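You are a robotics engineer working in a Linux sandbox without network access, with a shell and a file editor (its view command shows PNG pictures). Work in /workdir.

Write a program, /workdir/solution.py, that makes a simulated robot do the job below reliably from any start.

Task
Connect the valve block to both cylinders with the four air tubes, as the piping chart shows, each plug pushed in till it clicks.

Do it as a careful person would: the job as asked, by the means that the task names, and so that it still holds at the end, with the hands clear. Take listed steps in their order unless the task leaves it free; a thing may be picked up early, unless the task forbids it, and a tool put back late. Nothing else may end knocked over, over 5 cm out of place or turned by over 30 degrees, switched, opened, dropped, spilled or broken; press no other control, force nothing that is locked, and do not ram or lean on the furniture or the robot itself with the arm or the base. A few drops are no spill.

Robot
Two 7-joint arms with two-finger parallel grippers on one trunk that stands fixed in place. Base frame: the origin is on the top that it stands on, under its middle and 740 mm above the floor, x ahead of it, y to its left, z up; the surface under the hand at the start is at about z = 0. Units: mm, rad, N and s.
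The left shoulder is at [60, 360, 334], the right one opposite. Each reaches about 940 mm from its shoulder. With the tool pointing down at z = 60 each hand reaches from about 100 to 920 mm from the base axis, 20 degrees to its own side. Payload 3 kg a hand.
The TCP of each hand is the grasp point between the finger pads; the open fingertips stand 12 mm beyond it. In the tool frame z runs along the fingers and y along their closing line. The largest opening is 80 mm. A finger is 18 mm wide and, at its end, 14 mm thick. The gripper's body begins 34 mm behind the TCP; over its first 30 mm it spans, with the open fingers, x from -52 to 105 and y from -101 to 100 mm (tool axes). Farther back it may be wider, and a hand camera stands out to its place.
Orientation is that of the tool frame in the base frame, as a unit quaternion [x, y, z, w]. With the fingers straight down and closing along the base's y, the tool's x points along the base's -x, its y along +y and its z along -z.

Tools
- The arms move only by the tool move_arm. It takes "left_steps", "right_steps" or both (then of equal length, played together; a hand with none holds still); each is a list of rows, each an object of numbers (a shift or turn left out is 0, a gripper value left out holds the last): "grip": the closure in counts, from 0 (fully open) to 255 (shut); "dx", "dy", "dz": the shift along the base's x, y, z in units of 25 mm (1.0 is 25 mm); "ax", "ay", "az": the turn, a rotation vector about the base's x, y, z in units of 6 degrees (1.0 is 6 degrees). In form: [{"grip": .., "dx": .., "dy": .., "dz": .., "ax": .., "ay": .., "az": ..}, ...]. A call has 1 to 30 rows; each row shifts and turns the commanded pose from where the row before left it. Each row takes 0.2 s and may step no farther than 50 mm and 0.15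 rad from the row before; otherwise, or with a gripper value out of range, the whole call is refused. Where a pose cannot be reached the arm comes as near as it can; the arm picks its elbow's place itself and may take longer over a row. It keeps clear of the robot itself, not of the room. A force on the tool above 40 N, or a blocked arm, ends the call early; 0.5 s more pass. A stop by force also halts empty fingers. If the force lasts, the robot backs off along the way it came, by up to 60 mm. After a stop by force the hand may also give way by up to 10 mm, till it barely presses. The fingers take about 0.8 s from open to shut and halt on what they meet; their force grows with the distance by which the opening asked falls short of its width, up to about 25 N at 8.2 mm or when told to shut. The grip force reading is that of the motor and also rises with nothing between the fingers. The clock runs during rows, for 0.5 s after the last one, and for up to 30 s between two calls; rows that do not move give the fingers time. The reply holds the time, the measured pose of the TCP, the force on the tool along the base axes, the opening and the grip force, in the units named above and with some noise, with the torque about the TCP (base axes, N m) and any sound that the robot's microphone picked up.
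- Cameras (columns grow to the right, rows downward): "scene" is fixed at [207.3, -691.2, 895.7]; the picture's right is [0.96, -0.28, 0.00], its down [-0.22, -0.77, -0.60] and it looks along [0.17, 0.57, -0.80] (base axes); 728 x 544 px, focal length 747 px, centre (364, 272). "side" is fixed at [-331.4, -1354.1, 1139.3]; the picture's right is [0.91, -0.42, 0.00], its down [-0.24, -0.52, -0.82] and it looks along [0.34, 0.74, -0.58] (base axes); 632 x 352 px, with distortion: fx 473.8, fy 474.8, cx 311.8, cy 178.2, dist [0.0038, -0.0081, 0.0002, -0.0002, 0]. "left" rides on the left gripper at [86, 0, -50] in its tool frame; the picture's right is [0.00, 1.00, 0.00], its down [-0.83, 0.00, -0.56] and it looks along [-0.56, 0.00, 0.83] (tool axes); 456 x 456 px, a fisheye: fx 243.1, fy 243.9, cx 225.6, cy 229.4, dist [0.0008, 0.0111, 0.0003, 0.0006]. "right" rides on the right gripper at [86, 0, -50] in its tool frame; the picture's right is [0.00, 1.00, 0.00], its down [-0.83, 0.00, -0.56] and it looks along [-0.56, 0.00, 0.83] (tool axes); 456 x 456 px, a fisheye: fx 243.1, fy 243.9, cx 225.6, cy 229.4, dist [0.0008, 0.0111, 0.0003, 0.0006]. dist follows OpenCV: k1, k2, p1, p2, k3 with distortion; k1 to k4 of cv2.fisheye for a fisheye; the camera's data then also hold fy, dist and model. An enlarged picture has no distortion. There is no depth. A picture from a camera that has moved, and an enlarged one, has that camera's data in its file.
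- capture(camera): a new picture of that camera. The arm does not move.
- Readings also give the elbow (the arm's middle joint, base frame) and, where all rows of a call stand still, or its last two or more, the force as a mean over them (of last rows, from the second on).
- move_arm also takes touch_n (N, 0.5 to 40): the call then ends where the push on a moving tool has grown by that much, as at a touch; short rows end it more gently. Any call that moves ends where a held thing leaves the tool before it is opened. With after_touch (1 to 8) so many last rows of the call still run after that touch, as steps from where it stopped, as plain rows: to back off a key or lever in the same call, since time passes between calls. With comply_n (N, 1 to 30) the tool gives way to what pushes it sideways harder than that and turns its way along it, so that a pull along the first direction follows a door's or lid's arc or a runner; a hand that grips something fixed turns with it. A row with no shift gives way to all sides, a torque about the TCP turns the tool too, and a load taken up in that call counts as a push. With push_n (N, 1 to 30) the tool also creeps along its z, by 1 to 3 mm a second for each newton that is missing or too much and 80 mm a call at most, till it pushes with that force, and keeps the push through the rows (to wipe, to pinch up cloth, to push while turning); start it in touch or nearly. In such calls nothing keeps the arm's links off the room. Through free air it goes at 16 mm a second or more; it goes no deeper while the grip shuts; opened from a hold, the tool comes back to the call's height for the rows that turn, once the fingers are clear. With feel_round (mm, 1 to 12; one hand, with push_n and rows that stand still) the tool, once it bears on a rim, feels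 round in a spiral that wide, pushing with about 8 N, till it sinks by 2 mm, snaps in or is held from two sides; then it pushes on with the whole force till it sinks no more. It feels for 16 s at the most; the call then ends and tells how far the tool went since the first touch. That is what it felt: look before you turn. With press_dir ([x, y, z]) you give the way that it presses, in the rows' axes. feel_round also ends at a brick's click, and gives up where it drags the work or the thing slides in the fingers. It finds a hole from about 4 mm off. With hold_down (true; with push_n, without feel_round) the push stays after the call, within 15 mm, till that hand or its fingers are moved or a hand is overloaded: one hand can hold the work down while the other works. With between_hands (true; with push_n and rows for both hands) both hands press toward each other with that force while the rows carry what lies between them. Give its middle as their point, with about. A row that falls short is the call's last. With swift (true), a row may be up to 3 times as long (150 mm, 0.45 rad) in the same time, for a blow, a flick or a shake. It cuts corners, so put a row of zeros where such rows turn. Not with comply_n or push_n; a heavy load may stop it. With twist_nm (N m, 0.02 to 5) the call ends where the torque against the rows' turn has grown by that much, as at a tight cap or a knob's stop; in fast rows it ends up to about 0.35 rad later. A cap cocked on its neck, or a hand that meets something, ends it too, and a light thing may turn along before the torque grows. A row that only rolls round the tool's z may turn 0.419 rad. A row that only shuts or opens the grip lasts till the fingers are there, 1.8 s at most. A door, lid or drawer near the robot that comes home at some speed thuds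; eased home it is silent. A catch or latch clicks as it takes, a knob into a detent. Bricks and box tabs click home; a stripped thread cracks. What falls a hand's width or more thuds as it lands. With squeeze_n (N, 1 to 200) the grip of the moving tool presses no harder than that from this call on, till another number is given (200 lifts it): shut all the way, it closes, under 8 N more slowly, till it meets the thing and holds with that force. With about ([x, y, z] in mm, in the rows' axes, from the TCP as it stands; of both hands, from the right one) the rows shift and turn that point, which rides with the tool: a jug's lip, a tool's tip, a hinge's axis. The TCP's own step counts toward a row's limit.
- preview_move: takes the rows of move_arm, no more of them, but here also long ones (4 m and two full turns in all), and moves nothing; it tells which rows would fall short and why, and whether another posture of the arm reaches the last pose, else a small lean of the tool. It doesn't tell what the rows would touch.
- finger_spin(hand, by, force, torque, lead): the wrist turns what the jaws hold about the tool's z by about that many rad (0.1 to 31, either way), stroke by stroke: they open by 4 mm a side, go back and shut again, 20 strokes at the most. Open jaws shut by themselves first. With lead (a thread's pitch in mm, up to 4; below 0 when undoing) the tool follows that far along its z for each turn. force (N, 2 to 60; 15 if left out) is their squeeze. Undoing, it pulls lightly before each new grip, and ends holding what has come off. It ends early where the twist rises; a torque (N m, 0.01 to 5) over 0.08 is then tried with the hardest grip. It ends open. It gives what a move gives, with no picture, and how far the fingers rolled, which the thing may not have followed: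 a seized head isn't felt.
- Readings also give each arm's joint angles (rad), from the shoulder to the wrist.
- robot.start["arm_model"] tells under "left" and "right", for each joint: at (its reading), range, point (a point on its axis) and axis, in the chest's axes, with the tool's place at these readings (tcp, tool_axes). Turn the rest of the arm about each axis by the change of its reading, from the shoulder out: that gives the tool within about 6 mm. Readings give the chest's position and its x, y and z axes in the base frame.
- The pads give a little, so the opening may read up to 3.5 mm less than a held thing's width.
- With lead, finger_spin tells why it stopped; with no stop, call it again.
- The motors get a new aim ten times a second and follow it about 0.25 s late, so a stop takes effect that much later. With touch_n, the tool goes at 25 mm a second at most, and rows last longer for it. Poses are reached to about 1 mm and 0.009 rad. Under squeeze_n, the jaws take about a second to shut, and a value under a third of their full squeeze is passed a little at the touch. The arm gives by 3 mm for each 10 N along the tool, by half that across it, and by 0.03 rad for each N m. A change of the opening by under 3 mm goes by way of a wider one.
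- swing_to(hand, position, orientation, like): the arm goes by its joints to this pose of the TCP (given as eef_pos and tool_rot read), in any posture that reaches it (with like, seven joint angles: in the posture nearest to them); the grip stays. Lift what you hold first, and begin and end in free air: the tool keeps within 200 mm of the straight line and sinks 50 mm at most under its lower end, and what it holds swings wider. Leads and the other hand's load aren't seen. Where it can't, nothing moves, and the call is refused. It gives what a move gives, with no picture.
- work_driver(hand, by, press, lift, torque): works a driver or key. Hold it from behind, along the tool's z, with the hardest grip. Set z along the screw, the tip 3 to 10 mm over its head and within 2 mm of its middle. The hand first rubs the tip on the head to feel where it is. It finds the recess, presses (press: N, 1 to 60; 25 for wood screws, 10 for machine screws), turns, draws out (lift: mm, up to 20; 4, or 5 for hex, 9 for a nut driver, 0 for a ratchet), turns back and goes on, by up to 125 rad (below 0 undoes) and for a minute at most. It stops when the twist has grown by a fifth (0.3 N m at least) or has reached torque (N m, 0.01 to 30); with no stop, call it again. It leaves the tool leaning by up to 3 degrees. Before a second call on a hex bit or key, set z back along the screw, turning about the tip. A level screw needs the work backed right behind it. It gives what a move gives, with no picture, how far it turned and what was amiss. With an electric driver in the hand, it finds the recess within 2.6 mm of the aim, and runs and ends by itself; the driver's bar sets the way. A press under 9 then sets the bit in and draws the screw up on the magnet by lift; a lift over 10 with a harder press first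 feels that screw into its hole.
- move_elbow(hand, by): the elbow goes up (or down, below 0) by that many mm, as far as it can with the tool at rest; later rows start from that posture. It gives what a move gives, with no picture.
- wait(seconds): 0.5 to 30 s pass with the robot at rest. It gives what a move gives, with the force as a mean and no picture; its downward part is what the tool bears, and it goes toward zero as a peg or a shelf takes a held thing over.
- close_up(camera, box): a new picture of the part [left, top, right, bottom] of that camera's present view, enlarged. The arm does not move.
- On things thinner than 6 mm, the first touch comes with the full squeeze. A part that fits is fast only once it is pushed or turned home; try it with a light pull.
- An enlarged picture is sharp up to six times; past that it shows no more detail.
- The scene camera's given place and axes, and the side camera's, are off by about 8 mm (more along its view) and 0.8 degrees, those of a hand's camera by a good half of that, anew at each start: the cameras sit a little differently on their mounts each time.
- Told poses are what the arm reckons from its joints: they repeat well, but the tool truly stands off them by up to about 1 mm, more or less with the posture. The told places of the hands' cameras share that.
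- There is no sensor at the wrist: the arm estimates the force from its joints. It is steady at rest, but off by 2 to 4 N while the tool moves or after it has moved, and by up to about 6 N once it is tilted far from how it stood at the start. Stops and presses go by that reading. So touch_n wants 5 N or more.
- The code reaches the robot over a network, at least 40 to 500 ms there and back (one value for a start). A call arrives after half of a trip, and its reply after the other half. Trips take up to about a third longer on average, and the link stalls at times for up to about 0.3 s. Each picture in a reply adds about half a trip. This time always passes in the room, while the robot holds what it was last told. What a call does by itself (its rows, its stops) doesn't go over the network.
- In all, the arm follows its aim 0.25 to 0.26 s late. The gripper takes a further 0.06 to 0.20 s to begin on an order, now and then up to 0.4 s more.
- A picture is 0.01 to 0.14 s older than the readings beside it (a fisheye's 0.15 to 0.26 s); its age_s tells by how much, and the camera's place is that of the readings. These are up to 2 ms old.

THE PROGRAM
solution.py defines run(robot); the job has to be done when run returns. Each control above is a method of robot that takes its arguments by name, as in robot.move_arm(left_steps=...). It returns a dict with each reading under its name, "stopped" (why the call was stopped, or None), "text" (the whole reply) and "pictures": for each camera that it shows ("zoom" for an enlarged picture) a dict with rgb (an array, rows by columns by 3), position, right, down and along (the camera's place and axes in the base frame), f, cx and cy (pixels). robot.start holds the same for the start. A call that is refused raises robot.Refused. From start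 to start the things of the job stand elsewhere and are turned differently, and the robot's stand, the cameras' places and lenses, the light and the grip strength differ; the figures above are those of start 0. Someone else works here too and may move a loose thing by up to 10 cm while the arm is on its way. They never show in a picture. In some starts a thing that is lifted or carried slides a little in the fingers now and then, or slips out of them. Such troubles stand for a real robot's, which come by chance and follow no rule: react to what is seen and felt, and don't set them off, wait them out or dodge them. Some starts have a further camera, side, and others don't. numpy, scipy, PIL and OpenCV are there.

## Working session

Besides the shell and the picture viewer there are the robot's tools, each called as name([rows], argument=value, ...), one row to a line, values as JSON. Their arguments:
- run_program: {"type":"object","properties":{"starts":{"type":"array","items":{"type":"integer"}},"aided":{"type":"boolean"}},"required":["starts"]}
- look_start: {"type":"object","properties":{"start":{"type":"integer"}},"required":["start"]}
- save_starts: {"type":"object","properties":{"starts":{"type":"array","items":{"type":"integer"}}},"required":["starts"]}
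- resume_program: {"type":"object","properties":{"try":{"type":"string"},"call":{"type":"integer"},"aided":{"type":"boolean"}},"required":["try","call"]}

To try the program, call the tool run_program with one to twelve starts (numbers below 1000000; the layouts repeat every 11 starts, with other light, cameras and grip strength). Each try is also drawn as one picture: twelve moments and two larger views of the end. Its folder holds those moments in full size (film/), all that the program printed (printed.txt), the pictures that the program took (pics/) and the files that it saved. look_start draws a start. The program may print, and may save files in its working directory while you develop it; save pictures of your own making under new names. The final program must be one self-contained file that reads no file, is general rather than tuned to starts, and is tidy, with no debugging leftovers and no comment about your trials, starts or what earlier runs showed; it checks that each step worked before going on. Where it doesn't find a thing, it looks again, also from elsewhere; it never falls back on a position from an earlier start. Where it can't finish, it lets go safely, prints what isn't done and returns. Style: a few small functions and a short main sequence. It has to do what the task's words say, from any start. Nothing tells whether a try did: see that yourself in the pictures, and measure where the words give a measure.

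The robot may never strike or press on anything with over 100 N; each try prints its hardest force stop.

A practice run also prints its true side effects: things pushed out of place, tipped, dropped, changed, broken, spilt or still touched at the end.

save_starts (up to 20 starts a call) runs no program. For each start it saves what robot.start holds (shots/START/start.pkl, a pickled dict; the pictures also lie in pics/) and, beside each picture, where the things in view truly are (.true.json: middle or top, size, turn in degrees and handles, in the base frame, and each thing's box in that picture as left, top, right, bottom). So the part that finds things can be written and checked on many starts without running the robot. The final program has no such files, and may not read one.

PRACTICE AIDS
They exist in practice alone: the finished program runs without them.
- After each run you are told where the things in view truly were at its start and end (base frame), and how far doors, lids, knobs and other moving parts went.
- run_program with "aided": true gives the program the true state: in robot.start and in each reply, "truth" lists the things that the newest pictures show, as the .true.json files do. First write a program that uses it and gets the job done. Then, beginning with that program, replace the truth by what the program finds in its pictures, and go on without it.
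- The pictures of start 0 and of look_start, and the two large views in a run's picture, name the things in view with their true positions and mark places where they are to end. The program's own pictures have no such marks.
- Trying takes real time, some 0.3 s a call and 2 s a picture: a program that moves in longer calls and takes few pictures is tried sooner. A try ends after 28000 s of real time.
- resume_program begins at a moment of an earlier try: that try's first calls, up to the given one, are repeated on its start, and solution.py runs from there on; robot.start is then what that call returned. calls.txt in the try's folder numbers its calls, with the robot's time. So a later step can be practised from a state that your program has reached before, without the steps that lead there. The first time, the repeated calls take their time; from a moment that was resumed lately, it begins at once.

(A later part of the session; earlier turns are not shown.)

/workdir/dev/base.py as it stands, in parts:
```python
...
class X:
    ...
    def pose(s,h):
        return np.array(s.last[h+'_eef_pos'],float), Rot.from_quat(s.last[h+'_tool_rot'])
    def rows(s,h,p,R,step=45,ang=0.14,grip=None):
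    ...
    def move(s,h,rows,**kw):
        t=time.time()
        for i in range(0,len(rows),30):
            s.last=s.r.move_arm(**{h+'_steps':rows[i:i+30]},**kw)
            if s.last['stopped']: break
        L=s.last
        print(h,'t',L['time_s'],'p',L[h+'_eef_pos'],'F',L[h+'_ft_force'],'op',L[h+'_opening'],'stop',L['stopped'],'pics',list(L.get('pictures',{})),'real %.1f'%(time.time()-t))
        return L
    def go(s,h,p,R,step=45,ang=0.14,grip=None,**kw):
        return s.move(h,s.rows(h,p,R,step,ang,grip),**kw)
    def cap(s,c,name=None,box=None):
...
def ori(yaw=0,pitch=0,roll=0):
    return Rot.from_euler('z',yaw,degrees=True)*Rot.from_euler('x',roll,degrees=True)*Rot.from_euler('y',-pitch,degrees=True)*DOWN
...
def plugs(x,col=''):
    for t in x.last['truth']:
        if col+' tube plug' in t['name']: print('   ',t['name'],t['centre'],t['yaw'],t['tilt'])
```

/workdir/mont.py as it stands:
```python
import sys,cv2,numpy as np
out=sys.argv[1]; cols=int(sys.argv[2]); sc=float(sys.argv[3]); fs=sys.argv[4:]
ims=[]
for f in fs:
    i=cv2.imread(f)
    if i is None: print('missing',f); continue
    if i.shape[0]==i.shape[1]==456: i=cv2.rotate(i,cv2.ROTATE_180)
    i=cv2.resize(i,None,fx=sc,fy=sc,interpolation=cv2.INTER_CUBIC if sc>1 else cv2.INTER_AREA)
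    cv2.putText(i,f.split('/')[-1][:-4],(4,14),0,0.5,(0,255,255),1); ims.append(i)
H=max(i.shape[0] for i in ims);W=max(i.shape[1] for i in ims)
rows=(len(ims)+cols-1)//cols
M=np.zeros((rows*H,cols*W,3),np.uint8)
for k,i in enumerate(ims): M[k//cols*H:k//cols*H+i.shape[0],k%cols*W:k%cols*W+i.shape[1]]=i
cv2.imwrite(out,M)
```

resume_program(try="006_start7", call=32, aided=true)

```text
start 7: the program ran to its end; ended at 69 s after 24 calls; force stops 0; side effects: air tube a is still touched; picture: runs/007_start7/film.png
truly, at the start (base frame, mm): blue air tube middle [83.0, 38.0, 4.0]; blue tube plug middle [133.0, 239.0, 7.0], turned -102.0 degrees; blue tube plug middle [24.0, -161.0, 7.0], turned -84.0 degrees; black air tube middle [207.0, 64.0, 4.0]; black tube plug middle [205.0, 271.0, 7.0], turned -108.0 degrees; black tube plug middle [232.0, -141.0, 7.0], turned -49.0 degrees; blue air tube middle [153.0, -47.0, 4.0]; blue tube plug middle [151.0, 160.0, 7.0], turned -78.0 degrees; blue tube plug middle [150.0, -254.0, 7.0], turned -71.0 degrees; black air tube middle [306.0, 65.0, 4.0]; black tube plug middle [318.0, 272.0, 7.0], turned -98.0 degrees; black tube plug middle [290.0, -141.0, 7.0], turned -90.0 degrees; piping chart middle [535.0, 15.0, 133.0], turned -88.0 degrees; leaflet middle [529.0, -445.0, 133.0], turned -90.0 degrees; fuse carton middle [500.0, 310.0, 23.0], turned -85.0 degrees; shim carton middle [595.0, 315.0, 23.0], turned -93.0 degrees
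truly, at the end (base frame, mm): blue air tube middle [83.0, 38.0, 4.0]; blue tube plug middle [133.0, 239.0, 7.0], turned -101.0 degrees; blue tube plug middle [24.0, -161.0, 7.0], turned -91.0 degrees; black air tube middle [207.0, 64.0, 4.0]; black tube plug middle [205.0, 271.0, 7.0], turned -108.0 degrees; black tube plug middle [232.0, -141.0, 7.0], turned -49.0 degrees; blue air tube middle [182.0, -36.0, 20.0]; blue tube plug middle [317.0, 84.0, 45.0], turned -117.0 degrees; blue tube plug middle [129.0, -229.0, 7.0], turned -21.0 degrees; black air tube middle [306.0, 65.0, 4.0]; black tube plug middle [318.0, 272.0, 7.0], turned -98.0 degrees; black tube plug middle [290.0, -141.0, 7.0], turned -90.0 degrees; piping chart middle [535.0, 15.0, 133.0], turned -88.0 degrees; fuse carton middle [500.0, 310.0, 23.0], turned -85.0 degrees; shim carton middle [595.0, 315.0, 23.0], turned -93.0 degrees; tie carton middle [390.0, 450.0, 23.0], turned -88.0 degrees
op None pics [] real 1.3
chest axes: [[1.0, 0.0, 0.0], [0.0, 1.0, 0.0], [0.0, 0.0, 1.0]]
right t 59.2 p [306.1, 84.4, 53.8] F [-12.0, 3.0, 1.0] op 14.5 stop None pics [] real 1.2
chest axes: [[1.0, 0.0, 0.0], [0.0, 1.0, 0.0], [0.0, 0.0, 1.0]]
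right t 60.4 p [306.8, 84.4, 53.9] F [-14.2, 2.1, 1.5] op 14.5 stop None pics [] real 1.3
chest axes: [[1.0, 0.0, 0.0], [0.0, 1.0, 0.0], [0.0, 0.0, 1.0]]
right t 61.6 p [309.3, 84.4, 53.7] F [-10.9, 3.3, 1.1] op 14.5 stop None pics [] real 2.0
heard: snap
right t 62.8 p [310.5, 84.5, 53.6] F [-10.7, 3.9, 1.6] op 14.5 stop None pics [] real 1.8
chest axes: [[1.0, 0.0, 0.0], [0.0, 1.0, 0.0], [0.0, 0.0, 1.0]]
right t 64.0 p [310.5, 84.5, 53.6] F [-14.5, 2.9, 2.2] op 14.5 stop None pics [] real 1.3
chest axes: [[1.0, 0.0, 0.0], [0.0, 1.0, 0.0], [0.0, 0.0, 1.0]]
right t 65.2 p [310.6, 84.6, 53.7] F [-20.1, 0.8, 2.4] op 14.5 stop None pics [] real 1.5
chest axes: [[1.0, 0.0, 0.0], [0.0, 1.0, 0.0], [0.0, 0.0, 1.0]]
right t 66.4 p [310.6, 84.6, 53.7] F [-22.4, -0.2, 2.8] op 14.5 stop None pics [] real 1.3
chest axes: [[1.0, 0.0, 0.0], [0.0, 1.0, 0.0], [0.0, 0.0, 1.0]]
right t 67.6 p [310.7, 84.6, 53.6] F [-24.6, -0.8, 3.5] op 14.5 stop None pics [] real 2.0
chest axes: [[1.0, 0.0, 0.0], [0.0, 1.0, 0.0], [0.0, 0.0, 1.0]]
right t 68.8 p [311.4, 84.5, 53.7] F [-28.2, -0.5, 4.1] op 14.5 stop None pics [] real 1.3
chest axes: [[1.0, 0.0, 0.0], [0.0, 1.0, 0.0], [0.0, 0.0, 1.0]]
time_s: 68.8
left_eef_pos: [399.8, 520.5, 399.8]
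left_tool_rot: [0.004, 1.0, -0.001, -0.001]
left_ft_force: [0.0, 1.6, -0.9]
left_mean force: [-0.04, 1.5, -0.84]
left_torque: [-0.05, 0.07, -0.01]
left_opening: 79.6
left_grip_force: 0.1
left_joint angles: [0.099, -0.644, -0.445, 2.443, -0.269, 1.307, -0.199]
left_elbow: [-65.8, 408.0, 631.0]
right_eef_pos: [311.4, 84.5, 53.7]
right_tool_rot: [0.004, 0.992, 0.0, 0.125]
right_ft_force: [-28.2, -0.5, 4.1]
right_mean force: [-28.24, -0.44, 4.21]
right_torque: [0.08, 0.09, -0.04]
right_opening: 14.5
right_grip_force: 42.3
right_joint angles: [1.679, 0.496, -0.536, 2.409, 0.054, 0.209, 1.164]
right_elbow: [79.0, -144.1, 577.9]
right joints allow a turn about the tool's z of: [1.571, -5.585]
chest position: [0.3, -0.0, 334.1]
chest axes: [[1.0, 0.0, 0.0], [0.0, 1.0, 0.0], [0.0, 0.0, 1.0]]
cap right i2 (456, 456, 3) real 1.1
    blue tube plug [133.0, 239.0, 7.0] -101.0 90
    blue tube plug [24.0, -161.0, 7.0] -91.0 90
    blue tube plug [317.0, 84.0, 45.0] -116.0 90
    blue tube plug [129.0, -229.0, 7.0] -21.0 90
```

```bash
cd /workdir; grep -E "^right t|heard|plug" runs/007_start7/printed.txt | cut -c1-100 | head -32; cd runs/007_start7; python3 ../../mont.py ../../v/a.png 2 1.2 i1.png i2.png
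```

```text
right t 43.4 p [290.6, 81.9, 52.5] F [-0.3, 0.2, 0.5] op 14.5 stop None pics [] real 1.7
    blue tube plug [133.0, 239.0, 7.0] -101.0 90
    blue tube plug [24.0, -161.0, 7.0] -91.0 90
    blue tube plug [297.0, 82.0, 44.0] -77.0 90
    blue tube plug [132.0, -237.0, 7.0] 1.0 90
right t 44.7 p [291.6, 81.7, 52.2] F [-1.5, -0.2, 0.1] op 14.5 stop None pics [] real 1.6
right t 45.9 p [293.1, 82.0, 52.1] F [-1.3, -0.4, -0.1] op 14.5 stop None pics [] real 1.4
right t 47.1 p [294.8, 82.0, 52.0] F [-0.4, -0.5, 0.1] op 14.5 stop None pics [] real 1.7
right t 48.3 p [295.8, 82.7, 53.2] F [-3.7, 1.3, 0.8] op 14.5 stop None pics [] real 1.7
right t 49.5 p [296.3, 83.2, 53.0] F [-4.9, 1.3, 1.7] op 14.5 stop None pics [] real 1.8
right t 50.7 p [298.3, 84.3, 53.6] F [-4.3, 4.3, 1.9] op 14.5 stop None pics [] real 1.3
right t 51.9 p [299.2, 84.3, 53.9] F [-4.9, 4.5, 0.0] op 14.5 stop None pics [] real 1.2
right t 53.1 p [301.4, 84.2, 53.7] F [-4.4, 5.6, 0.6] op 14.5 stop None pics [] real 1.6
right t 54.3 p [303.1, 84.3, 53.7] F [-4.7, 4.4, 1.0] op 14.5 stop None pics [] real 1.3
right t 55.5 p [303.8, 84.6, 53.6] F [-5.0, 3.0, 1.3] op 14.5 stop None pics [] real 1.9
right t 56.8 p [304.9, 84.4, 53.6] F [-7.5, 4.1, 1.2] op 14.5 stop None pics [] real 1.5
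right t 58.0 p [305.4, 84.3, 53.6] F [-8.3, 4.7, 1.0] op 14.5 stop None pics [] real 1.3
right t 59.2 p [306.1, 84.4, 53.8] F [-12.0, 3.0, 1.0] op 14.5 stop None pics [] real 1.2
right t 60.4 p [306.8, 84.4, 53.9] F [-14.2, 2.1, 1.5] op 14.5 stop None pics [] real 1.3
right t 61.6 p [309.3, 84.4, 53.7] F [-10.9, 3.3, 1.1] op 14.5 stop None pics [] real 2.0
heard: snap
right t 62.8 p [310.5, 84.5, 53.6] F [-10.7, 3.9, 1.6] op 14.5 stop None pics [] real 1.8
right t 64.0 p [310.5, 84.5, 53.6] F [-14.5, 2.9, 2.2] op 14.5 stop None pics [] real 1.3
right t 65.2 p [310.6, 84.6, 53.7] F [-20.1, 0.8, 2.4] op 14.5 stop None pics [] real 1.5
right t 66.4 p [310.6, 84.6, 53.7] F [-22.4, -0.2, 2.8] op 14.5 stop None pics [] real 1.3
right t 67.6 p [310.7, 84.6, 53.6] F [-24.6, -0.8, 3.5] op 14.5 stop None pics [] real 2.0
right t 68.8 p [311.4, 84.5, 53.7] F [-28.2, -0.5, 4.1] op 14.5 stop None pics [] real 1.3
    blue tube plug [133.0, 239.0, 7.0] -101.0 90
    blue tube plug [24.0, -161.0, 7.0] -91.0 90
    blue tube plug [317.0, 84.0, 45.0] -116.0 90
    blue tube plug [129.0, -229.0, 7.0] -21.0 90
```

View /workdir/v/a.png

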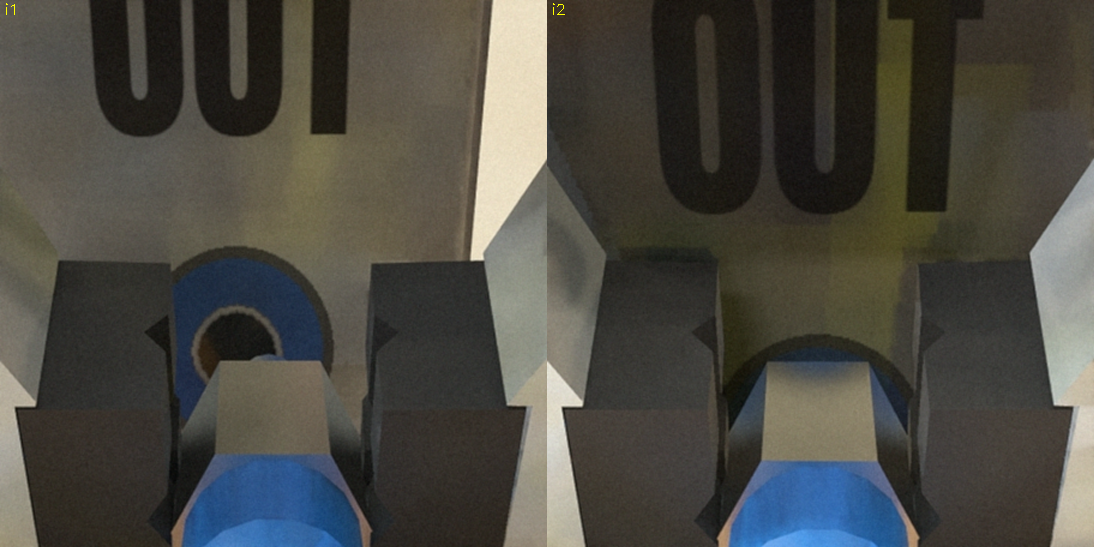

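```bash
cd /workdir; python3 mont.py v/a.png 3 1 $(for i in 1 2 3 4 5 6 7 8 9 10 12 14; do echo shots/$i/pics/000_side.png; done)
cat > dev/e6.py <<'EOF'
def run(robot):
    x=X(robot)
    x.go('right',[330,-560,420],ori(-30))
    x.go('left',[230,0,220],ori(0,20))
    print(x.last['left_joint angles'],x.last['right_joint angles'])
    for yaw in (-90,90,-135,135,-45,45,0):
        print('yaw',yaw)
        for X_ in (260,220,180,140,100,60):
            s=''
            for Y in range(300,-351,-50):
                t=robot.preview_move(left_steps=x.rows('left',[X_,Y,90],ori(yaw,20),4000,6)+[dict(dz=-75/25)])['text']
                c='.' if 'every' in t else 'B' if 'body' in t else 'O' if 'other arm' in t else 'J' if 'joint' in t else 'S'
                if 'another posture' in t: c=c.lower()
                s+=c+' '
            print('%4d'%X_,s)
EOF
cat dev/base.py dev/cam.py dev/e6.py > solution.py
```

```text
(no output)
```

View /workdir/v/a.png

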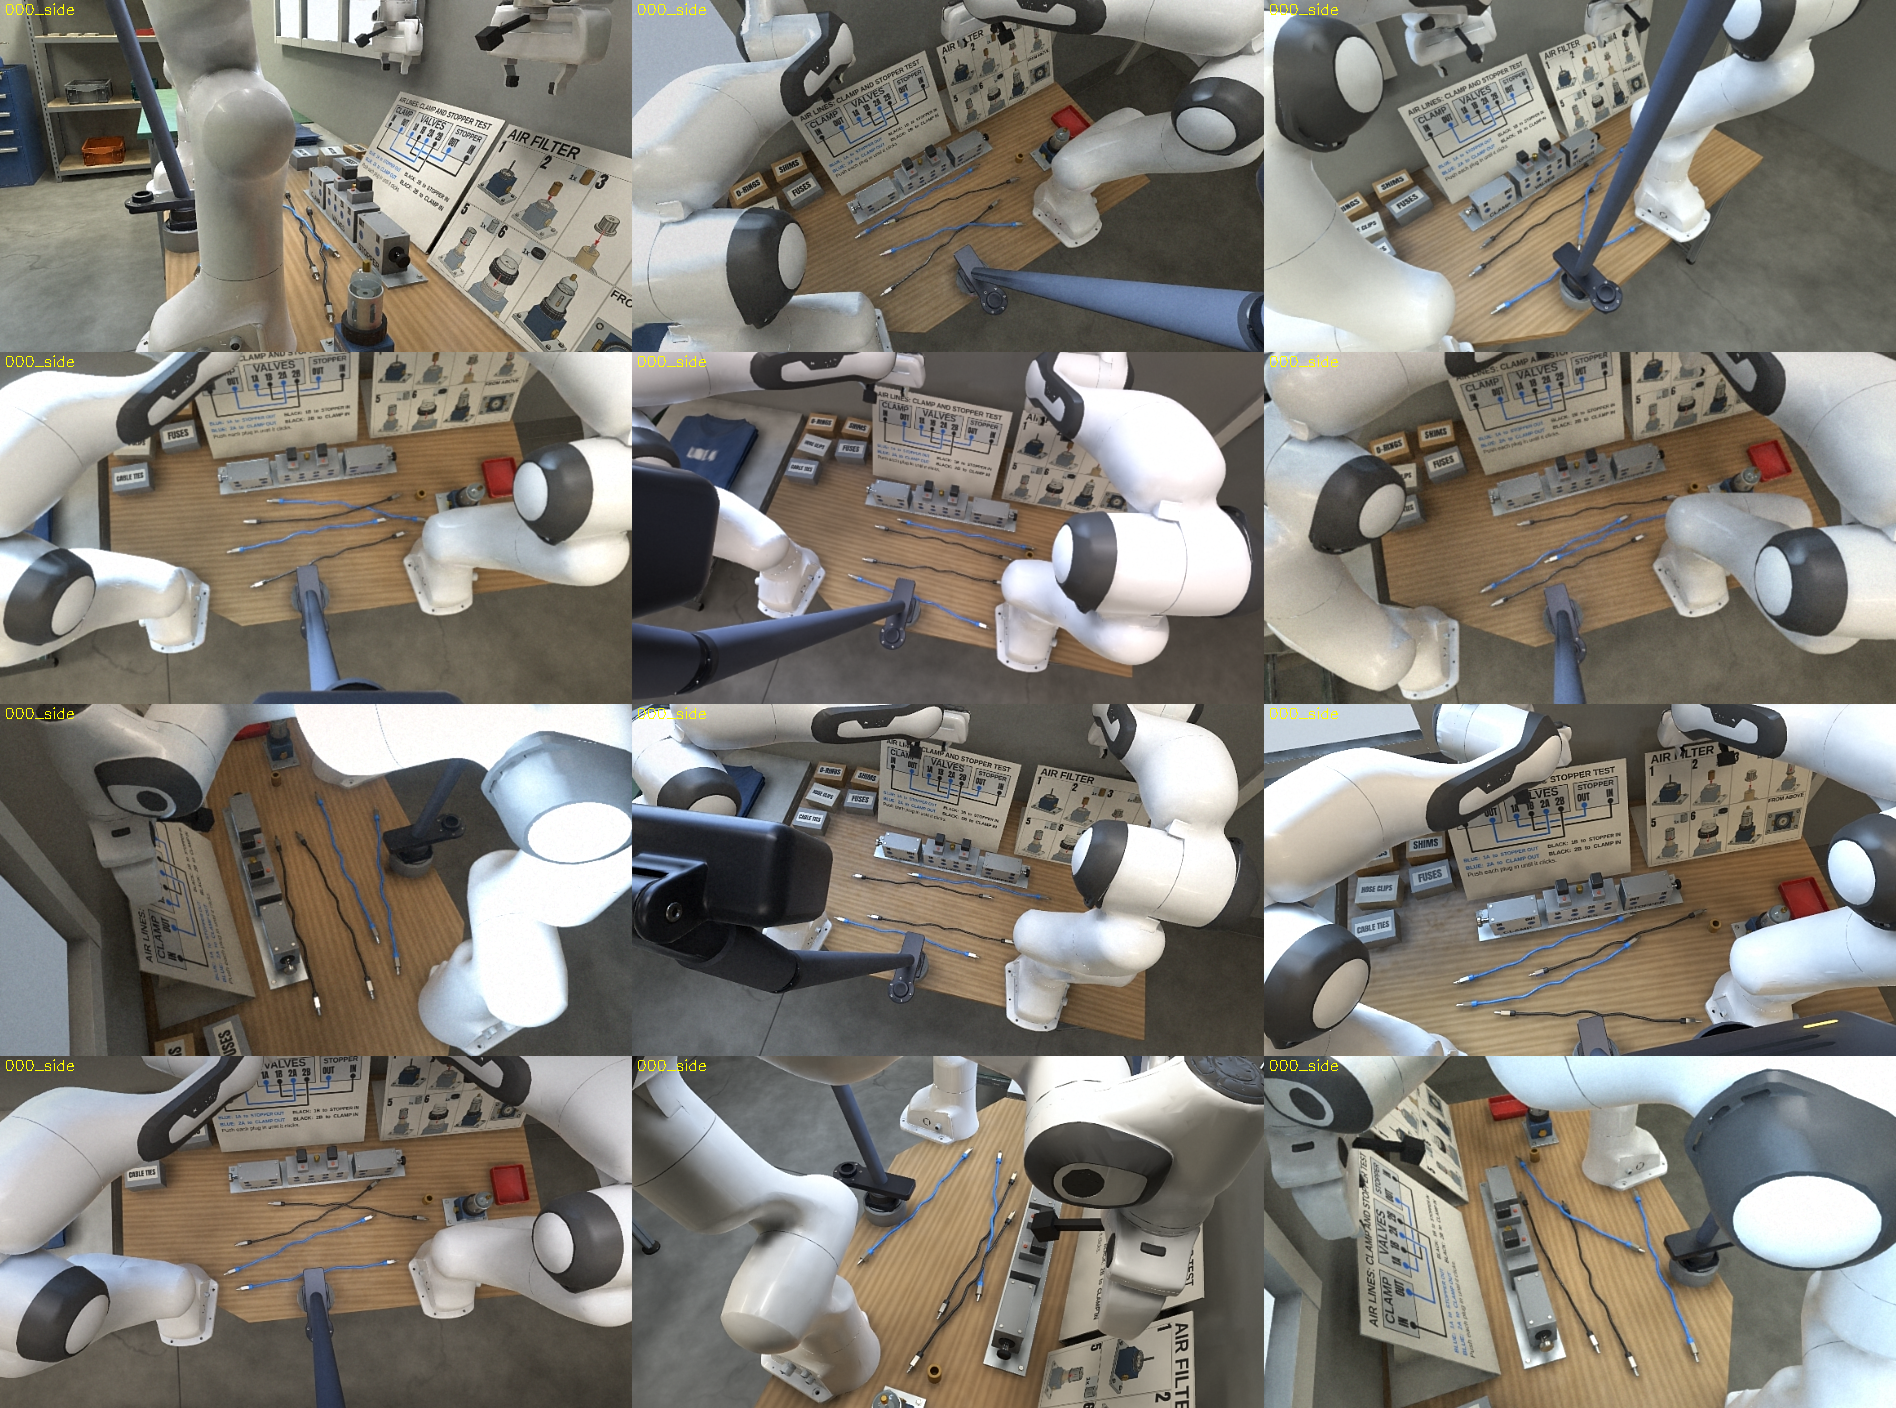

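run_program(starts=[7], aided=true)

```text
start 7: the program ran to its end; ended at 57 s after 590 calls; force stops 0; side effects: none; picture: runs/008_start7/film.png
truly, at the start (base frame, mm): blue air tube middle [83.0, 38.0, 4.0]; blue tube plug middle [133.0, 239.0, 7.0], turned -102.0 degrees; blue tube plug middle [24.0, -161.0, 7.0], turned -84.0 degrees; black air tube middle [207.0, 64.0, 4.0]; black tube plug middle [205.0, 271.0, 7.0], turned -108.0 degrees; black tube plug middle [232.0, -141.0, 7.0], turned -49.0 degrees; blue air tube middle [153.0, -47.0, 4.0]; blue tube plug middle [151.0, 160.0, 7.0], turned -78.0 degrees; blue tube plug middle [150.0, -254.0, 7.0], turned -71.0 degrees; black air tube middle [306.0, 65.0, 4.0]; black tube plug middle [318.0, 272.0, 7.0], turned -98.0 degrees; black tube plug middle [290.0, -141.0, 7.0], turned -90.0 degrees; piping chart middle [535.0, 15.0, 133.0], turned -88.0 degrees; leaflet middle [529.0, -445.0, 133.0], turned -90.0 degrees; fuse carton middle [500.0, 310.0, 23.0], turned -85.0 degrees; shim carton middle [595.0, 315.0, 23.0], turned -93.0 degrees
truly, at the end (base frame, mm): blue air tube middle [83.0, 38.0, 4.0]; blue tube plug middle [133.0, 239.0, 7.0], turned -102.0 degrees; blue tube plug middle [24.0, -161.0, 7.0], turned -84.0 degrees; black air tube middle [207.0, 64.0, 4.0]; black tube plug middle [205.0, 271.0, 7.0], turned -108.0 degrees; black tube plug middle [232.0, -141.0, 7.0], turned -49.0 degrees; blue air tube middle [153.0, -47.0, 4.0]; blue tube plug middle [151.0, 160.0, 7.0], turned -78.0 degrees; blue tube plug middle [150.0, -254.0, 7.0], turned -71.0 degrees; black air tube middle [306.0, 65.0, 4.0]; black tube plug middle [318.0, 272.0,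 7.0], turned -98.0 degrees; black tube plug middle [290.0, -141.0, 7.0], turned -90.0 degrees; piping chart middle [535.0, 15.0, 133.0], turned -88.0 degrees; filter bowl middle [200.0, -450.0, 111.0], turned -90.0 degrees; baffle nut middle [200.0, -450.0, 106.0], turned -90.0 degrees; bowl guard middle [200.0, -450.0, 97.0], turned -90.0 degrees
right t 2.4 p [329.5, -560.4, 420.1] F [1.5, 0.8, 1.8] op 80.0 stop None pics [] real 3.2
left t 4.7 p [229.7, 0.5, 220.6] F [0.8, -0.2, -0.3] op 80.0 stop None pics [] real 3.4
[0.538, -0.407, 0.723, 2.782, -0.122, 0.557, 1.333] [-0.337, -0.733, -0.232, 2.491, -0.157, 1.379, 0.042]
yaw -90
 260 B j . . . . . . . . . . . B 
 220 B B j . . . . . . . . . B B 
 180 J B b . . . . . . . . . B B 
 140 B B J j . . J B . . . B B B 
 100 J B B J . . B B . . . B B O 
  60 J B J B j B B B B . . B B B 
yaw 90
 260 j . . . . . b b b b o o o O 
 220 J j . . b b b b b b o O O O 
 180 J j . . b b b b b b B O O O 
 140 J J j b b B B b b b B O O O 
 100 J J j b b B B b b B B O O O 
  60 J J J B B B B B b B B B O B 
yaw -135
 260 j j j . . . . . . . . . . . 
 220 J J j . . . . . . . . . . . 
 180 B B J j . . . . . . . . B B 
 140 J J J j . . . . . . . B B B 
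 100 B J J j . . . B B . . B O B 
  60 B B J j . . J J B . . B O O 
yaw 135
 260 . b b b b b b b b b b o o O 
 220 j j j b b b b b b b b O O o 
 180 J j j b b b b b b b B B B O 
 140 J J j b b b b b b b B B B O 
 100 J J j b B B b b b b B B B O 
  60 J J b b B B B b b B B B B B 
yaw -45
 260 b b j . . . . . . . . . B . 
 220 B B B . j . . . . . . B B O 
 180 J J J b j . . . . . B B O O 
 140 B J B b j J . B B . B B O O 
 100 J B B b B B B B B . B B O O 
  60 B B J B J B B B B . B B O O 
yaw 45
 260 J j . . . . . . . . o o o O 
 220 J J j . . . . . . o O O O O 
 180 J J J . . . b b b o O O O O 
 140 J J J . B B b B b b B O O O 
 100 J J J . B B B B B b O O O O 
  60 J J J . B B B B B b B O O O 
yaw 0
 260 B b j . . . . . . . . o O O 
 220 B B j j . . . . . . o O O O 
 180 J J J j . . . . . . O O O O 
 140 B J J j b B B B b . O O O O 
 100 J J J j . B B B B b B O O O 
  60 J J J j B B B B B b B O O O
```

```bash
cd /workdir; cat >> dev/base.py <<'EOF'
def unit(yaw): return np.array([np.cos(np.radians(yaw)),np.sin(np.radians(yaw)),0])
def cnt(op): return int(round(255*(1-op/80)))
def find(x,col,near):
    T=x.last['truth']
    p=min((t for t in T if t['name']==col+' tube plug'),key=lambda t:np.linalg.norm(np.array(t['centre'][:2])-near))
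    c=np.array(p['centre'])
    return c
def top(x,h,name,y=0):
    x.go(h,[215,y,290],ori(0,-34)); return x.cap(h,name)
def park(x,h):
    s=1 if h=='left' else -1
    x.last=x.r.swing_to(hand=h,position=[200,s*720,400],orientation=list(ori(s*60).as_quat()))
    print('park',x.last['time_s'],x.last[h+'_joint angles'],x.last['stopped'])
def hub(x,h):
    x.last=x.r.swing_to(hand=h,position=[230,0,250],orientation=list(ori(0,20).as_quat()),like=[0.9,-0.1,0.3,2.7,-0.1,0.6,1.3])
    print('hub',x.last['time_s'],x.last[h+'_joint angles'],x.last['stopped'])
def grasp(x,h,g,yaw,pit,op=30,dz=1.0):
    x.go(h,[g[0],g[1],90],ori(yaw,pit),grip=cnt(op))
    x.go(h,[g[0],g[1],26],ori(yaw,pit))
    x.go(h,[g[0],g[1],8],ori(yaw,pit),step=3,touch_n=6)
    x.move(h,[dict(dz=dz/25)])
    x.move(h,[dict(grip=255)])
def insert(x,h,port,yaw,pit):
    d=unit(yaw); P=np.array(port)+[0,0,8.5]
    x.go(h,P-d*60+[0,0,15],ori(yaw,pit),step=25)
    x.go(h,P-d*38,ori(yaw,pit),step=15)
    x.cap(h,'pre%d'%int(x.last['time_s']),[188,290,264,366])
    L=x.go(h,P-d*5,ori(yaw,pit),step=2,touch_n=22); print(L.get('heard'))
    L=x.move(h,[dict(dx=-d[0]*2/25,dy=-d[1]*2/25)]*6,touch_n=30)
EOF
cat > dev/e7.py <<'EOF'
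def run(robot):
    x=X(robot)
    x.move('right',[dict(dx=-6/25)])
    x.move('right',[dict(grip=cnt(26))])
    x.go('right',x.pose('right')[0]+[-15,0,70],ori(0,15))
    top(x,'right','t1'); plugs(x,'blue')
    park(x,'right'); hub(x,'left')
    top(x,'left','t2'); plugs(x,'blue')
    c=find(x,'blue',[129,-229]); print([t for t in x.last['truth'] if t['name']=='blue air tube'])
    x.cap('left','t2z',[40,60,240,260])
    yaw=-100
    x.go('left',[200,-100,150],ori(-60,20))
    grasp(x,'left',c-unit(yaw)*5,yaw,20)
    x.cap('left','g',[188,290,264,366])
    x.go('left',x.pose('left')[0]+[0,0,60],ori(yaw,20),step=20)
    x.go('left',[220,-120,80],ori(-30,20),step=20)
    insert(x,'left',[324,-60,45],-1,20)
    x.move('left',[dict(grip=cnt(26))])
    x.go('left',x.pose('left')[0]+[-15,0,70],ori(0,20))
    top(x,'left','t3'); plugs(x,'blue')
    x.go('left',[230,-50,150],ori(-60,10))
    x.cap('left','t4')
EOF
cat dev/base.py dev/cam.py dev/e7.py > solution.py; tail -3 runs/007_start7/calls.txt
```

```text
54 67.6 s move_arm
55 68.8 s move_arm
56 68.9 s close_up
```

resume_program(try="007_start7", call=56, aided=true)

```text
start 7: the program ran to its end; ended at 112 s after 30 calls; force stops 0; side effects: none; picture: runs/009_start7/film.png
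truly, at the start (base frame, mm): blue air tube middle [83.0, 38.0, 4.0]; blue tube plug middle [133.0, 239.0, 7.0], turned -102.0 degrees; blue tube plug middle [24.0, -161.0, 7.0], turned -84.0 degrees; black air tube middle [207.0, 64.0, 4.0]; black tube plug middle [205.0, 271.0, 7.0], turned -108.0 degrees; black tube plug middle [232.0, -141.0, 7.0], turned -49.0 degrees; blue air tube middle [153.0, -47.0, 4.0]; blue tube plug middle [151.0, 160.0, 7.0], turned -78.0 degrees; blue tube plug middle [150.0, -254.0, 7.0], turned -71.0 degrees; black air tube middle [306.0, 65.0, 4.0]; black tube plug middle [318.0, 272.0, 7.0], turned -98.0 degrees; black tube plug middle [290.0, -141.0, 7.0], turned -90.0 degrees; piping chart middle [535.0, 15.0, 133.0], turned -88.0 degrees; leaflet middle [529.0, -445.0, 133.0], turned -90.0 degrees; fuse carton middle [500.0, 310.0, 23.0], turned -85.0 degrees; shim carton middle [595.0, 315.0, 23.0], turned -93.0 degrees
truly, at the end (base frame, mm): blue air tube middle [83.0, 38.0, 4.0]; blue tube plug middle [133.0, 239.0, 7.0], turned -101.0 degrees; blue tube plug middle [24.0, -161.0, 7.0], turned -91.0 degrees; black air tube middle [207.0, 64.0, 4.0]; black tube plug middle [205.0, 271.0, 7.0], turned -108.0 degrees; black tube plug middle [232.0, -141.0, 7.0], turned -49.0 degrees; blue air tube middle [206.0, 11.0, 26.0]; blue tube plug middle [317.0, 84.0, 45.0], turned -115.0 degrees; blue tube plug middle [304.0, -62.0, 41.0], turned 6.0 degrees; black air tube middle [306.0, 65.0, 4.0]; black tube plug middle [318.0, 272.0, 7.0], turned -98.0 degrees; black tube plug middle [290.0, -141.0, 7.0], turned -90.0 degrees; piping chart middle [535.0, 15.0, 133.0], turned -88.0 degrees; new filter element middle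 [240.0, -345.0, 16.0], turned -90.0 degrees; filter bowl middle [200.0, -450.0, 111.0], turned -90.0 degrees; baffle nut middle [200.0, -450.0, 106.0], turned -90.0 degrees
.0, -229.0, 7.0] -22.0 90
[{'name': 'blue air tube', 'centre': [83.0, 38.0, 4.0], 'corners': [[30.0, -138.0, 7.0], [30.0, -138.0, 7.0], [127.0, 217.0, 7.0], [127.0, 217.0, 7.0]], 'top_z': 7.0}, {'name': 'blue air tube', 'centre': [182.0, -36.0, 20.0], 'corners': [[130.0, -206.0, 7.0], [130.0, -206.0, 7.0], [294.0, 84.0, 45.0], [265.0, 82.0, 42.0]], 'top_z': 45.0}]
cap left t2z (456, 456, 3) real 1.1
left t 85.4 p [200.6, -100.2, 149.0] F [-0.8, 1.1, 0.1] op 79.6 stop None pics [] real 2.5
left t 87.4 p [129.5, -223.8, 90.9] F [0.2, 1.8, 2.4] op 30.4 stop None pics [] real 2.5
left t 88.5 p [130.0, -224.0, 25.9] F [-1.1, -0.5, 0.7] op 30.4 stop None pics [] real 1.0
left t 90.3 p [129.8, -223.7, 14.8] F [0.0, 0.9, 1.3] op 30.4 stop stopped in row 6 (left hand): the force on the tool changed by as much as was asked; the commanded pose now lies on the row's line, as far along as the tool got pics [] real 1.8
left t 91.1 p [129.8, -224.1, 15.9] F [-0.8, -0.2, -0.4] op 30.4 stop None pics [] real 0.7
left t 92.2 p [129.8, -224.2, 15.9] F [-0.7, 0.4, -0.6] op 14.7 stop None pics [] real 2.5
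cap left g (456, 456, 3) real 1.4
left t 93.8 p [129.9, -223.5, 75.2] F [-0.6, 0.9, -0.7] op 14.7 stop None pics [] real 3.5
left t 96.2 p [219.7, -120.7, 80.4] F [-0.9, -0.1, 0.4] op 14.7 stop None pics [] real 6.9
left t 97.6 p [264.7, -58.8, 68.4] F [0.5, 0.4, 0.0] op 14.7 stop None pics [] real 4.7
left t 98.6 p [285.5, -59.1, 53.4] F [0.2, 1.1, 0.8] op 14.7 stop None pics [] real 2.5
cap left pre98 (456, 456, 3) real 1.6
left t 103.0 p [311.8, -59.3, 53.2] F [-2.1, 0.0, 0.4] op 14.7 stop stopped in row 17 (left hand): the force on the tool changed by as much as was asked; the commanded pose now lies on the row's line, as far along as the tool got pics [] real 10.3
snap
left t 104.8 p [299.5, -59.3, 52.8] F [-1.3, 1.1, 2.4] op 14.7 stop None pics [] real 5.5
left t 106.3 p [299.5, -59.3, 52.8] F [0.0, -0.4, 1.0] op 25.6 stop None pics [] real 2.5
left t 107.4 p [285.2, -59.0, 123.2] F [-0.1, 1.8, 1.2] op 25.6 stop None pics [] real 1.2
left t 109.4 p [214.4, 0.1, 290.0] F [-2.2, 0.0, -0.9] op 25.6 stop None pics [] real 2.1
cap left t3 (456, 456, 3) real 2.3
    blue tube plug [133.0, 239.0, 7.0] -101.0 90
    blue tube plug [24.0, -161.0, 7.0] -91.0 90
    blue tube plug [317.0, 84.0, 45.0] -115.0 90
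    blue tube plug [304.0, -62.0, 41.0] 6.0 99
left t 112.1 p [230.5, -50.6, 149.8] F [-1.2, 0.0, 1.0] op 25.6 stop None pics [] real 2.9
cap left t4 (456, 456, 3) real 2.0
```

```bash
cd /workdir; cd runs/009_start7; grep -E "park|hub" printed.txt; tail -12 calls.txt; python3 ../../mont.py ../../v/a.png 4 1 t1.png t2.png t2z.png g.png pre98.png t3.png t4.png; cd ../..
cat > dev/e8.py <<'EOF'
def run(robot):
    x=X(robot)
    for i in range(14):
        L=x.move('left',[dict(dx=-1/25)]+[{}]*2); print(L.get('heard'))
    plugs(x,'blue')
    L=x.move('left',[dict(dx=2/25)]*12,touch_n=22);print(L.get('heard')); plugs(x,'blue')
    L=x.move('left',[dict(dx=-1/25)]*6,touch_n=5);print(L.get('heard'));plugs(x,'blue')
    L=x.move('left',[dict(dx=2/25)]*12,touch_n=22);print(L.get('heard')); plugs(x,'blue')
    x.move('left',[dict(grip=cnt(26))])
    x.go('left',x.pose('left')[0]+[-15,0,70],ori(0,20))
    top(x,'left','t3'); plugs(x,'blue')
    # tube grip on the middle black tube
    grasp(x,'left',[205,-60],-90,20,op=30,dz=0.5)
    x.cap('left','g',[168,270,284,386])
    x.go('left',x.pose('left')[0]+[0,0,25],ori(-90,20),step=20)
    x.cap('left','g2'); plugs(x,'black')
    x.go('left',[140,-100,40],ori(-90,20),step=20)
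    x.cap('left','g3'); plugs(x,'black')
    x.go('left',[140,-100,18],ori(-90,20),step=20)
    x.move('left',[dict(grip=cnt(26))])
    x.go('left',[160,-100,120],ori(-90,20))
    top(x,'left','t4'); plugs(x,'black')
    # press-drag on the black tube near the block
    x.go('left',[297,-115,100],ori(0,20),grip=255)
    x.go('left',[297,-115,32],ori(0,20))
    x.go('left',[297,-115,10],ori(0,20),step=3,touch_n=6)
    x.go('left',x.pose('left')[0]+[-100,0,-1],ori(0,20),step=10)
    x.cap('left','g5'); plugs(x,'black')
    x.go('left',x.pose('left')[0]+[0,0,90],ori(0,20))
    top(x,'left','t5'); plugs(x,'black')
EOF
cat dev/base.py dev/cam.py dev/e8.py > solution.py
```

```text
park 77.2 [0.543, -1.602, -0.86, 2.293, -1.079, 2.105, 0.867] None
hub 80.2 [0.946, -0.394, 0.283, 2.744, -0.351, 0.686, 1.477] None
75 96.2 s move_arm
76 97.6 s move_arm
77 98.6 s move_arm
78 98.7 s close_up
79 103.0 s move_arm
80 104.8 s move_arm
81 106.3 s move_arm
82 107.4 s move_arm
83 109.4 s move_arm
84 109.5 s capture
85 112.1 s move_arm
86 112.2 s capture
```

View /workdir/v/a.png

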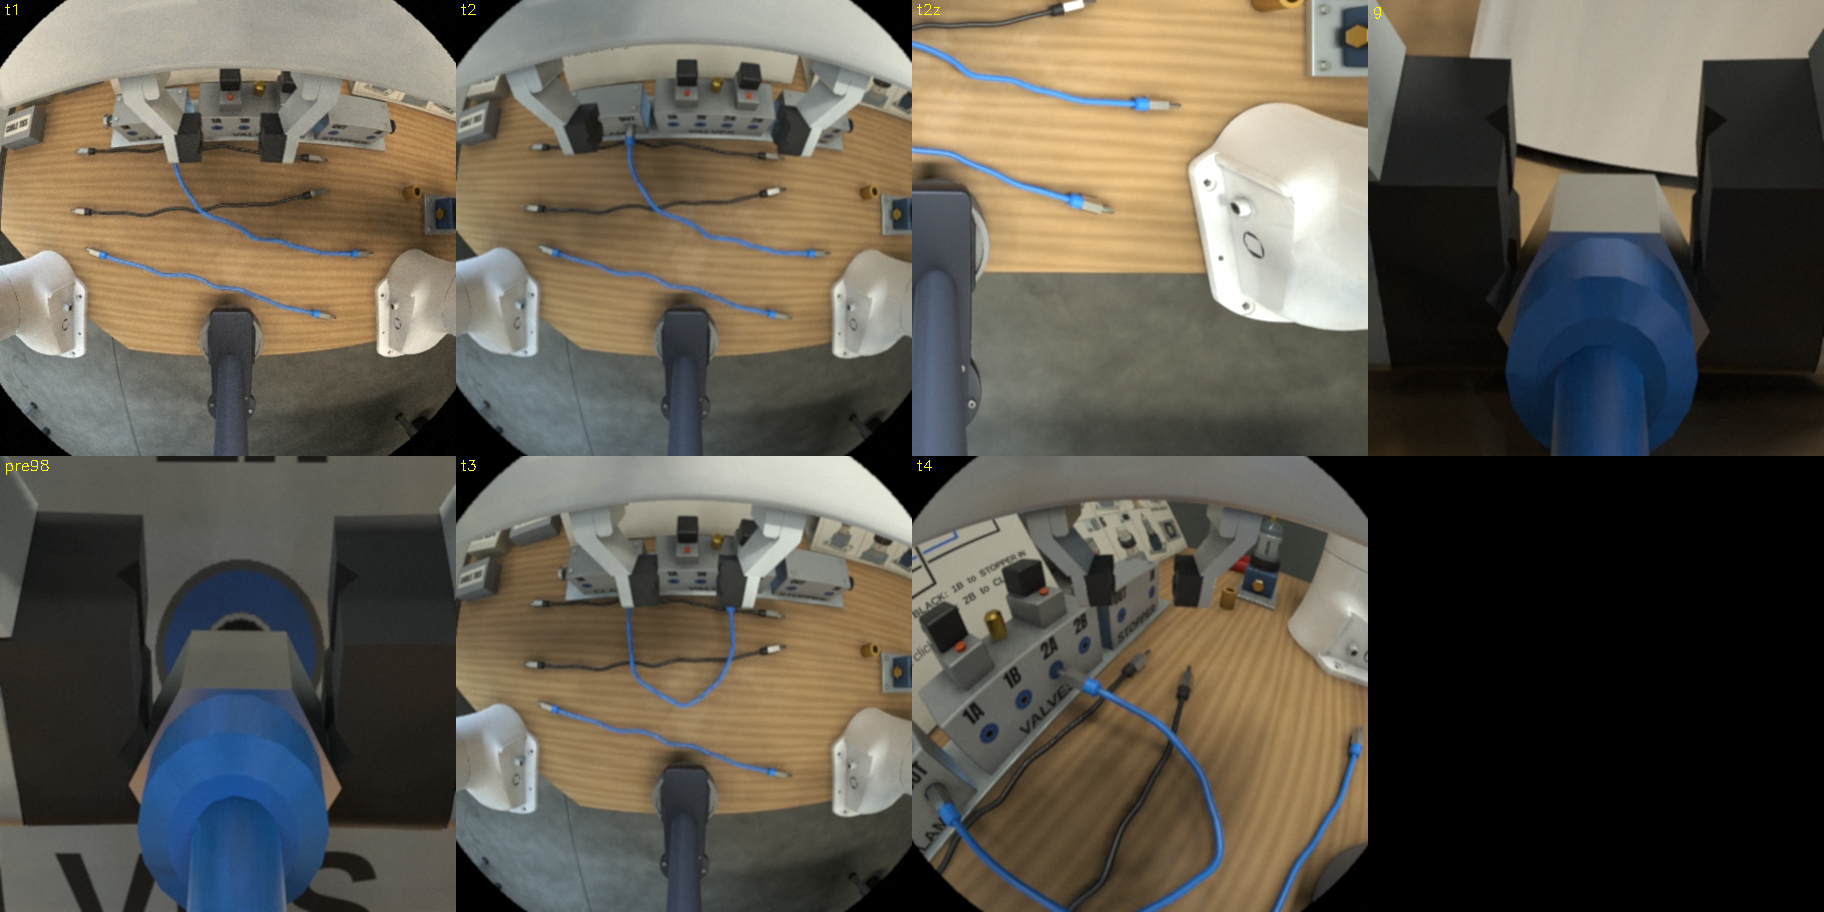

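resume_program(try="009_start7", call=79, aided=true)

```text
start 7: the program ran to its end; ended at 162 s after 44 calls; force stops 0; side effects: none; picture: runs/010_start7/film.png
truly, at the start (base frame, mm): blue air tube middle [83.0, 38.0, 4.0]; blue tube plug middle [133.0, 239.0, 7.0], turned -102.0 degrees; blue tube plug middle [24.0, -161.0, 7.0], turned -84.0 degrees; black air tube middle [207.0, 64.0, 4.0]; black tube plug middle [205.0, 271.0, 7.0], turned -108.0 degrees; black tube plug middle [232.0, -141.0, 7.0], turned -49.0 degrees; blue air tube middle [153.0, -47.0, 4.0]; blue tube plug middle [151.0, 160.0, 7.0], turned -78.0 degrees; blue tube plug middle [150.0, -254.0, 7.0], turned -71.0 degrees; black air tube middle [306.0, 65.0, 4.0]; black tube plug middle [318.0, 272.0, 7.0], turned -98.0 degrees; black tube plug middle [290.0, -141.0, 7.0], turned -90.0 degrees; piping chart middle [535.0, 15.0, 133.0], turned -88.0 degrees; leaflet middle [529.0, -445.0, 133.0], turned -90.0 degrees; fuse carton middle [500.0, 310.0, 23.0], turned -85.0 degrees; shim carton middle [595.0, 315.0, 23.0], turned -93.0 degrees
truly, at the end (base frame, mm): blue air tube middle [83.0, 38.0, 4.0]; blue tube plug middle [133.0, 239.0, 7.0], turned -101.0 degrees; blue tube plug middle [24.0, -161.0, 7.0], turned -91.0 degrees; black air tube middle [203.0, 64.0, 6.0]; black tube plug middle [197.0, 272.0, 7.0], turned 178.0 degrees; black tube plug middle [214.0, -143.0, 7.0], turned 5.0 degrees; blue air tube middle [210.0, 13.0, 38.0]; blue tube plug middle [317.0, 84.0, 45.0], turned -111.0 degrees; blue tube plug middle [316.0, -60.0, 44.0], turned 25.0 degrees; black air tube middle [301.0, 65.0, 6.0]; black tube plug middle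 [309.0, 272.0, 7.0], turned 177.0 degrees; black tube plug middle [281.0, -141.0, 7.0], turned -5.0 degrees; piping chart middle [535.0, 15.0, 133.0], turned -88.0 degrees; filter bowl middle [200.0, -450.0, 111.0], turned -90.0 degrees; baffle nut middle [200.0, -450.0, 106.0], turned -90.0 degrees; bowl guard middle [200.0, -450.0, 97.0], turned -90.0 degrees
, -59.9, 25.1] F [10.1, 2.2, 8.9] op 0.0 stop None pics [] real 1.9
cap left g (456, 456, 3) real 1.9
left t 139.5 p [204.6, -59.4, 48.1] F [0.8, 0.7, 0.3] op 0.0 stop None pics [] real 1.7
cap left g2 (456, 456, 3) real 1.7
    black tube plug [205.0, 271.0, 7.0] -102.0 90
    black tube plug [230.0, -141.0, 7.0] -47.0 90
    black tube plug [318.0, 272.0, 7.0] -98.0 90
    black tube plug [290.0, -141.0, 7.0] -90.0 90
left t 141.1 p [140.9, -100.2, 40.5] F [-0.9, 1.8, 0.3] op 0.0 stop None pics [] real 1.8
cap left g3 (456, 456, 3) real 1.4
    black tube plug [205.0, 271.0, 7.0] -102.0 90
    black tube plug [230.0, -141.0, 7.0] -47.0 90
    black tube plug [318.0, 272.0, 7.0] -98.0 90
    black tube plug [290.0, -141.0, 7.0] -90.0 90
left t 142.2 p [139.0, -100.4, 17.8] F [-0.7, 0.3, 0.6] op 0.0 stop None pics [] real 1.1
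left t 143.4 p [139.1, -100.4, 17.9] F [-0.9, 0.7, 0.6] op 26.0 stop None pics [] real 1.6
left t 144.6 p [160.4, -99.0, 120.2] F [0.9, -0.2, 0.4] op 26.0 stop None pics [] real 1.3
left t 147.8 p [215.1, -1.0, 289.9] F [-1.6, 0.5, -1.0] op 26.0 stop None pics [] real 1.9
cap left t4 (456, 456, 3) real 1.6
    black tube plug [205.0, 271.0, 7.0] -102.0 90
    black tube plug [230.0, -141.0, 7.0] -47.0 90
    black tube plug [318.0, 272.0, 7.0] -98.0 90
    black tube plug [290.0, -141.0, 7.0] -90.0 90
left t 152.0 p [296.8, -115.3, 100.7] F [-0.1, 0.5, 0.3] op 0.0 stop None pics [] real 2.3
left t 153.2 p [296.9, -114.6, 31.5] F [0.3, 0.4, 1.3] op 0.0 stop None pics [] real 0.7
left t 154.6 p [297.2, -115.7, 27.4] F [-0.1, 0.9, 1.1] op 0.0 stop stopped in row 4 (left hand): the force on the tool changed by as much as was asked; the commanded pose now lies on the row's line, as far along as the tool got pics [] real 1.4
left t 158.0 p [197.0, -115.3, 25.9] F [-0.1, 0.5, 0.6] op 0.0 stop None pics [] real 3.4
cap left g5 (456, 456, 3) real 1.7
    black tube plug [197.0, 272.0, 7.0] 178.0 90
    black tube plug [214.0, -143.0, 7.0] 5.0 91
    black tube plug [309.0, 272.0, 7.0] 177.0 90
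    black tube plug [281.0, -141.0, 7.0] -5.0 91
left t 159.9 p [197.9, -115.2, 115.5] F [-0.8, 0.6, 1.6] op 0.0 stop None pics [] real 1.0
left t 161.9 p [213.6, 0.0, 290.2] F [0.0, 0.7, -1.0] op 0.0 stop None pics [] real 1.2
cap left t5 (456, 456, 3) real 1.2
    black tube plug [197.0, 272.0, 7.0] 178.0 90
    black tube plug [214.0, -143.0, 7.0] 5.0 91
    black tube plug [309.0, 272.0, 7.0] 177.0 90
    black tube plug [281.0, -141.0, 7.0] -5.0 91
```

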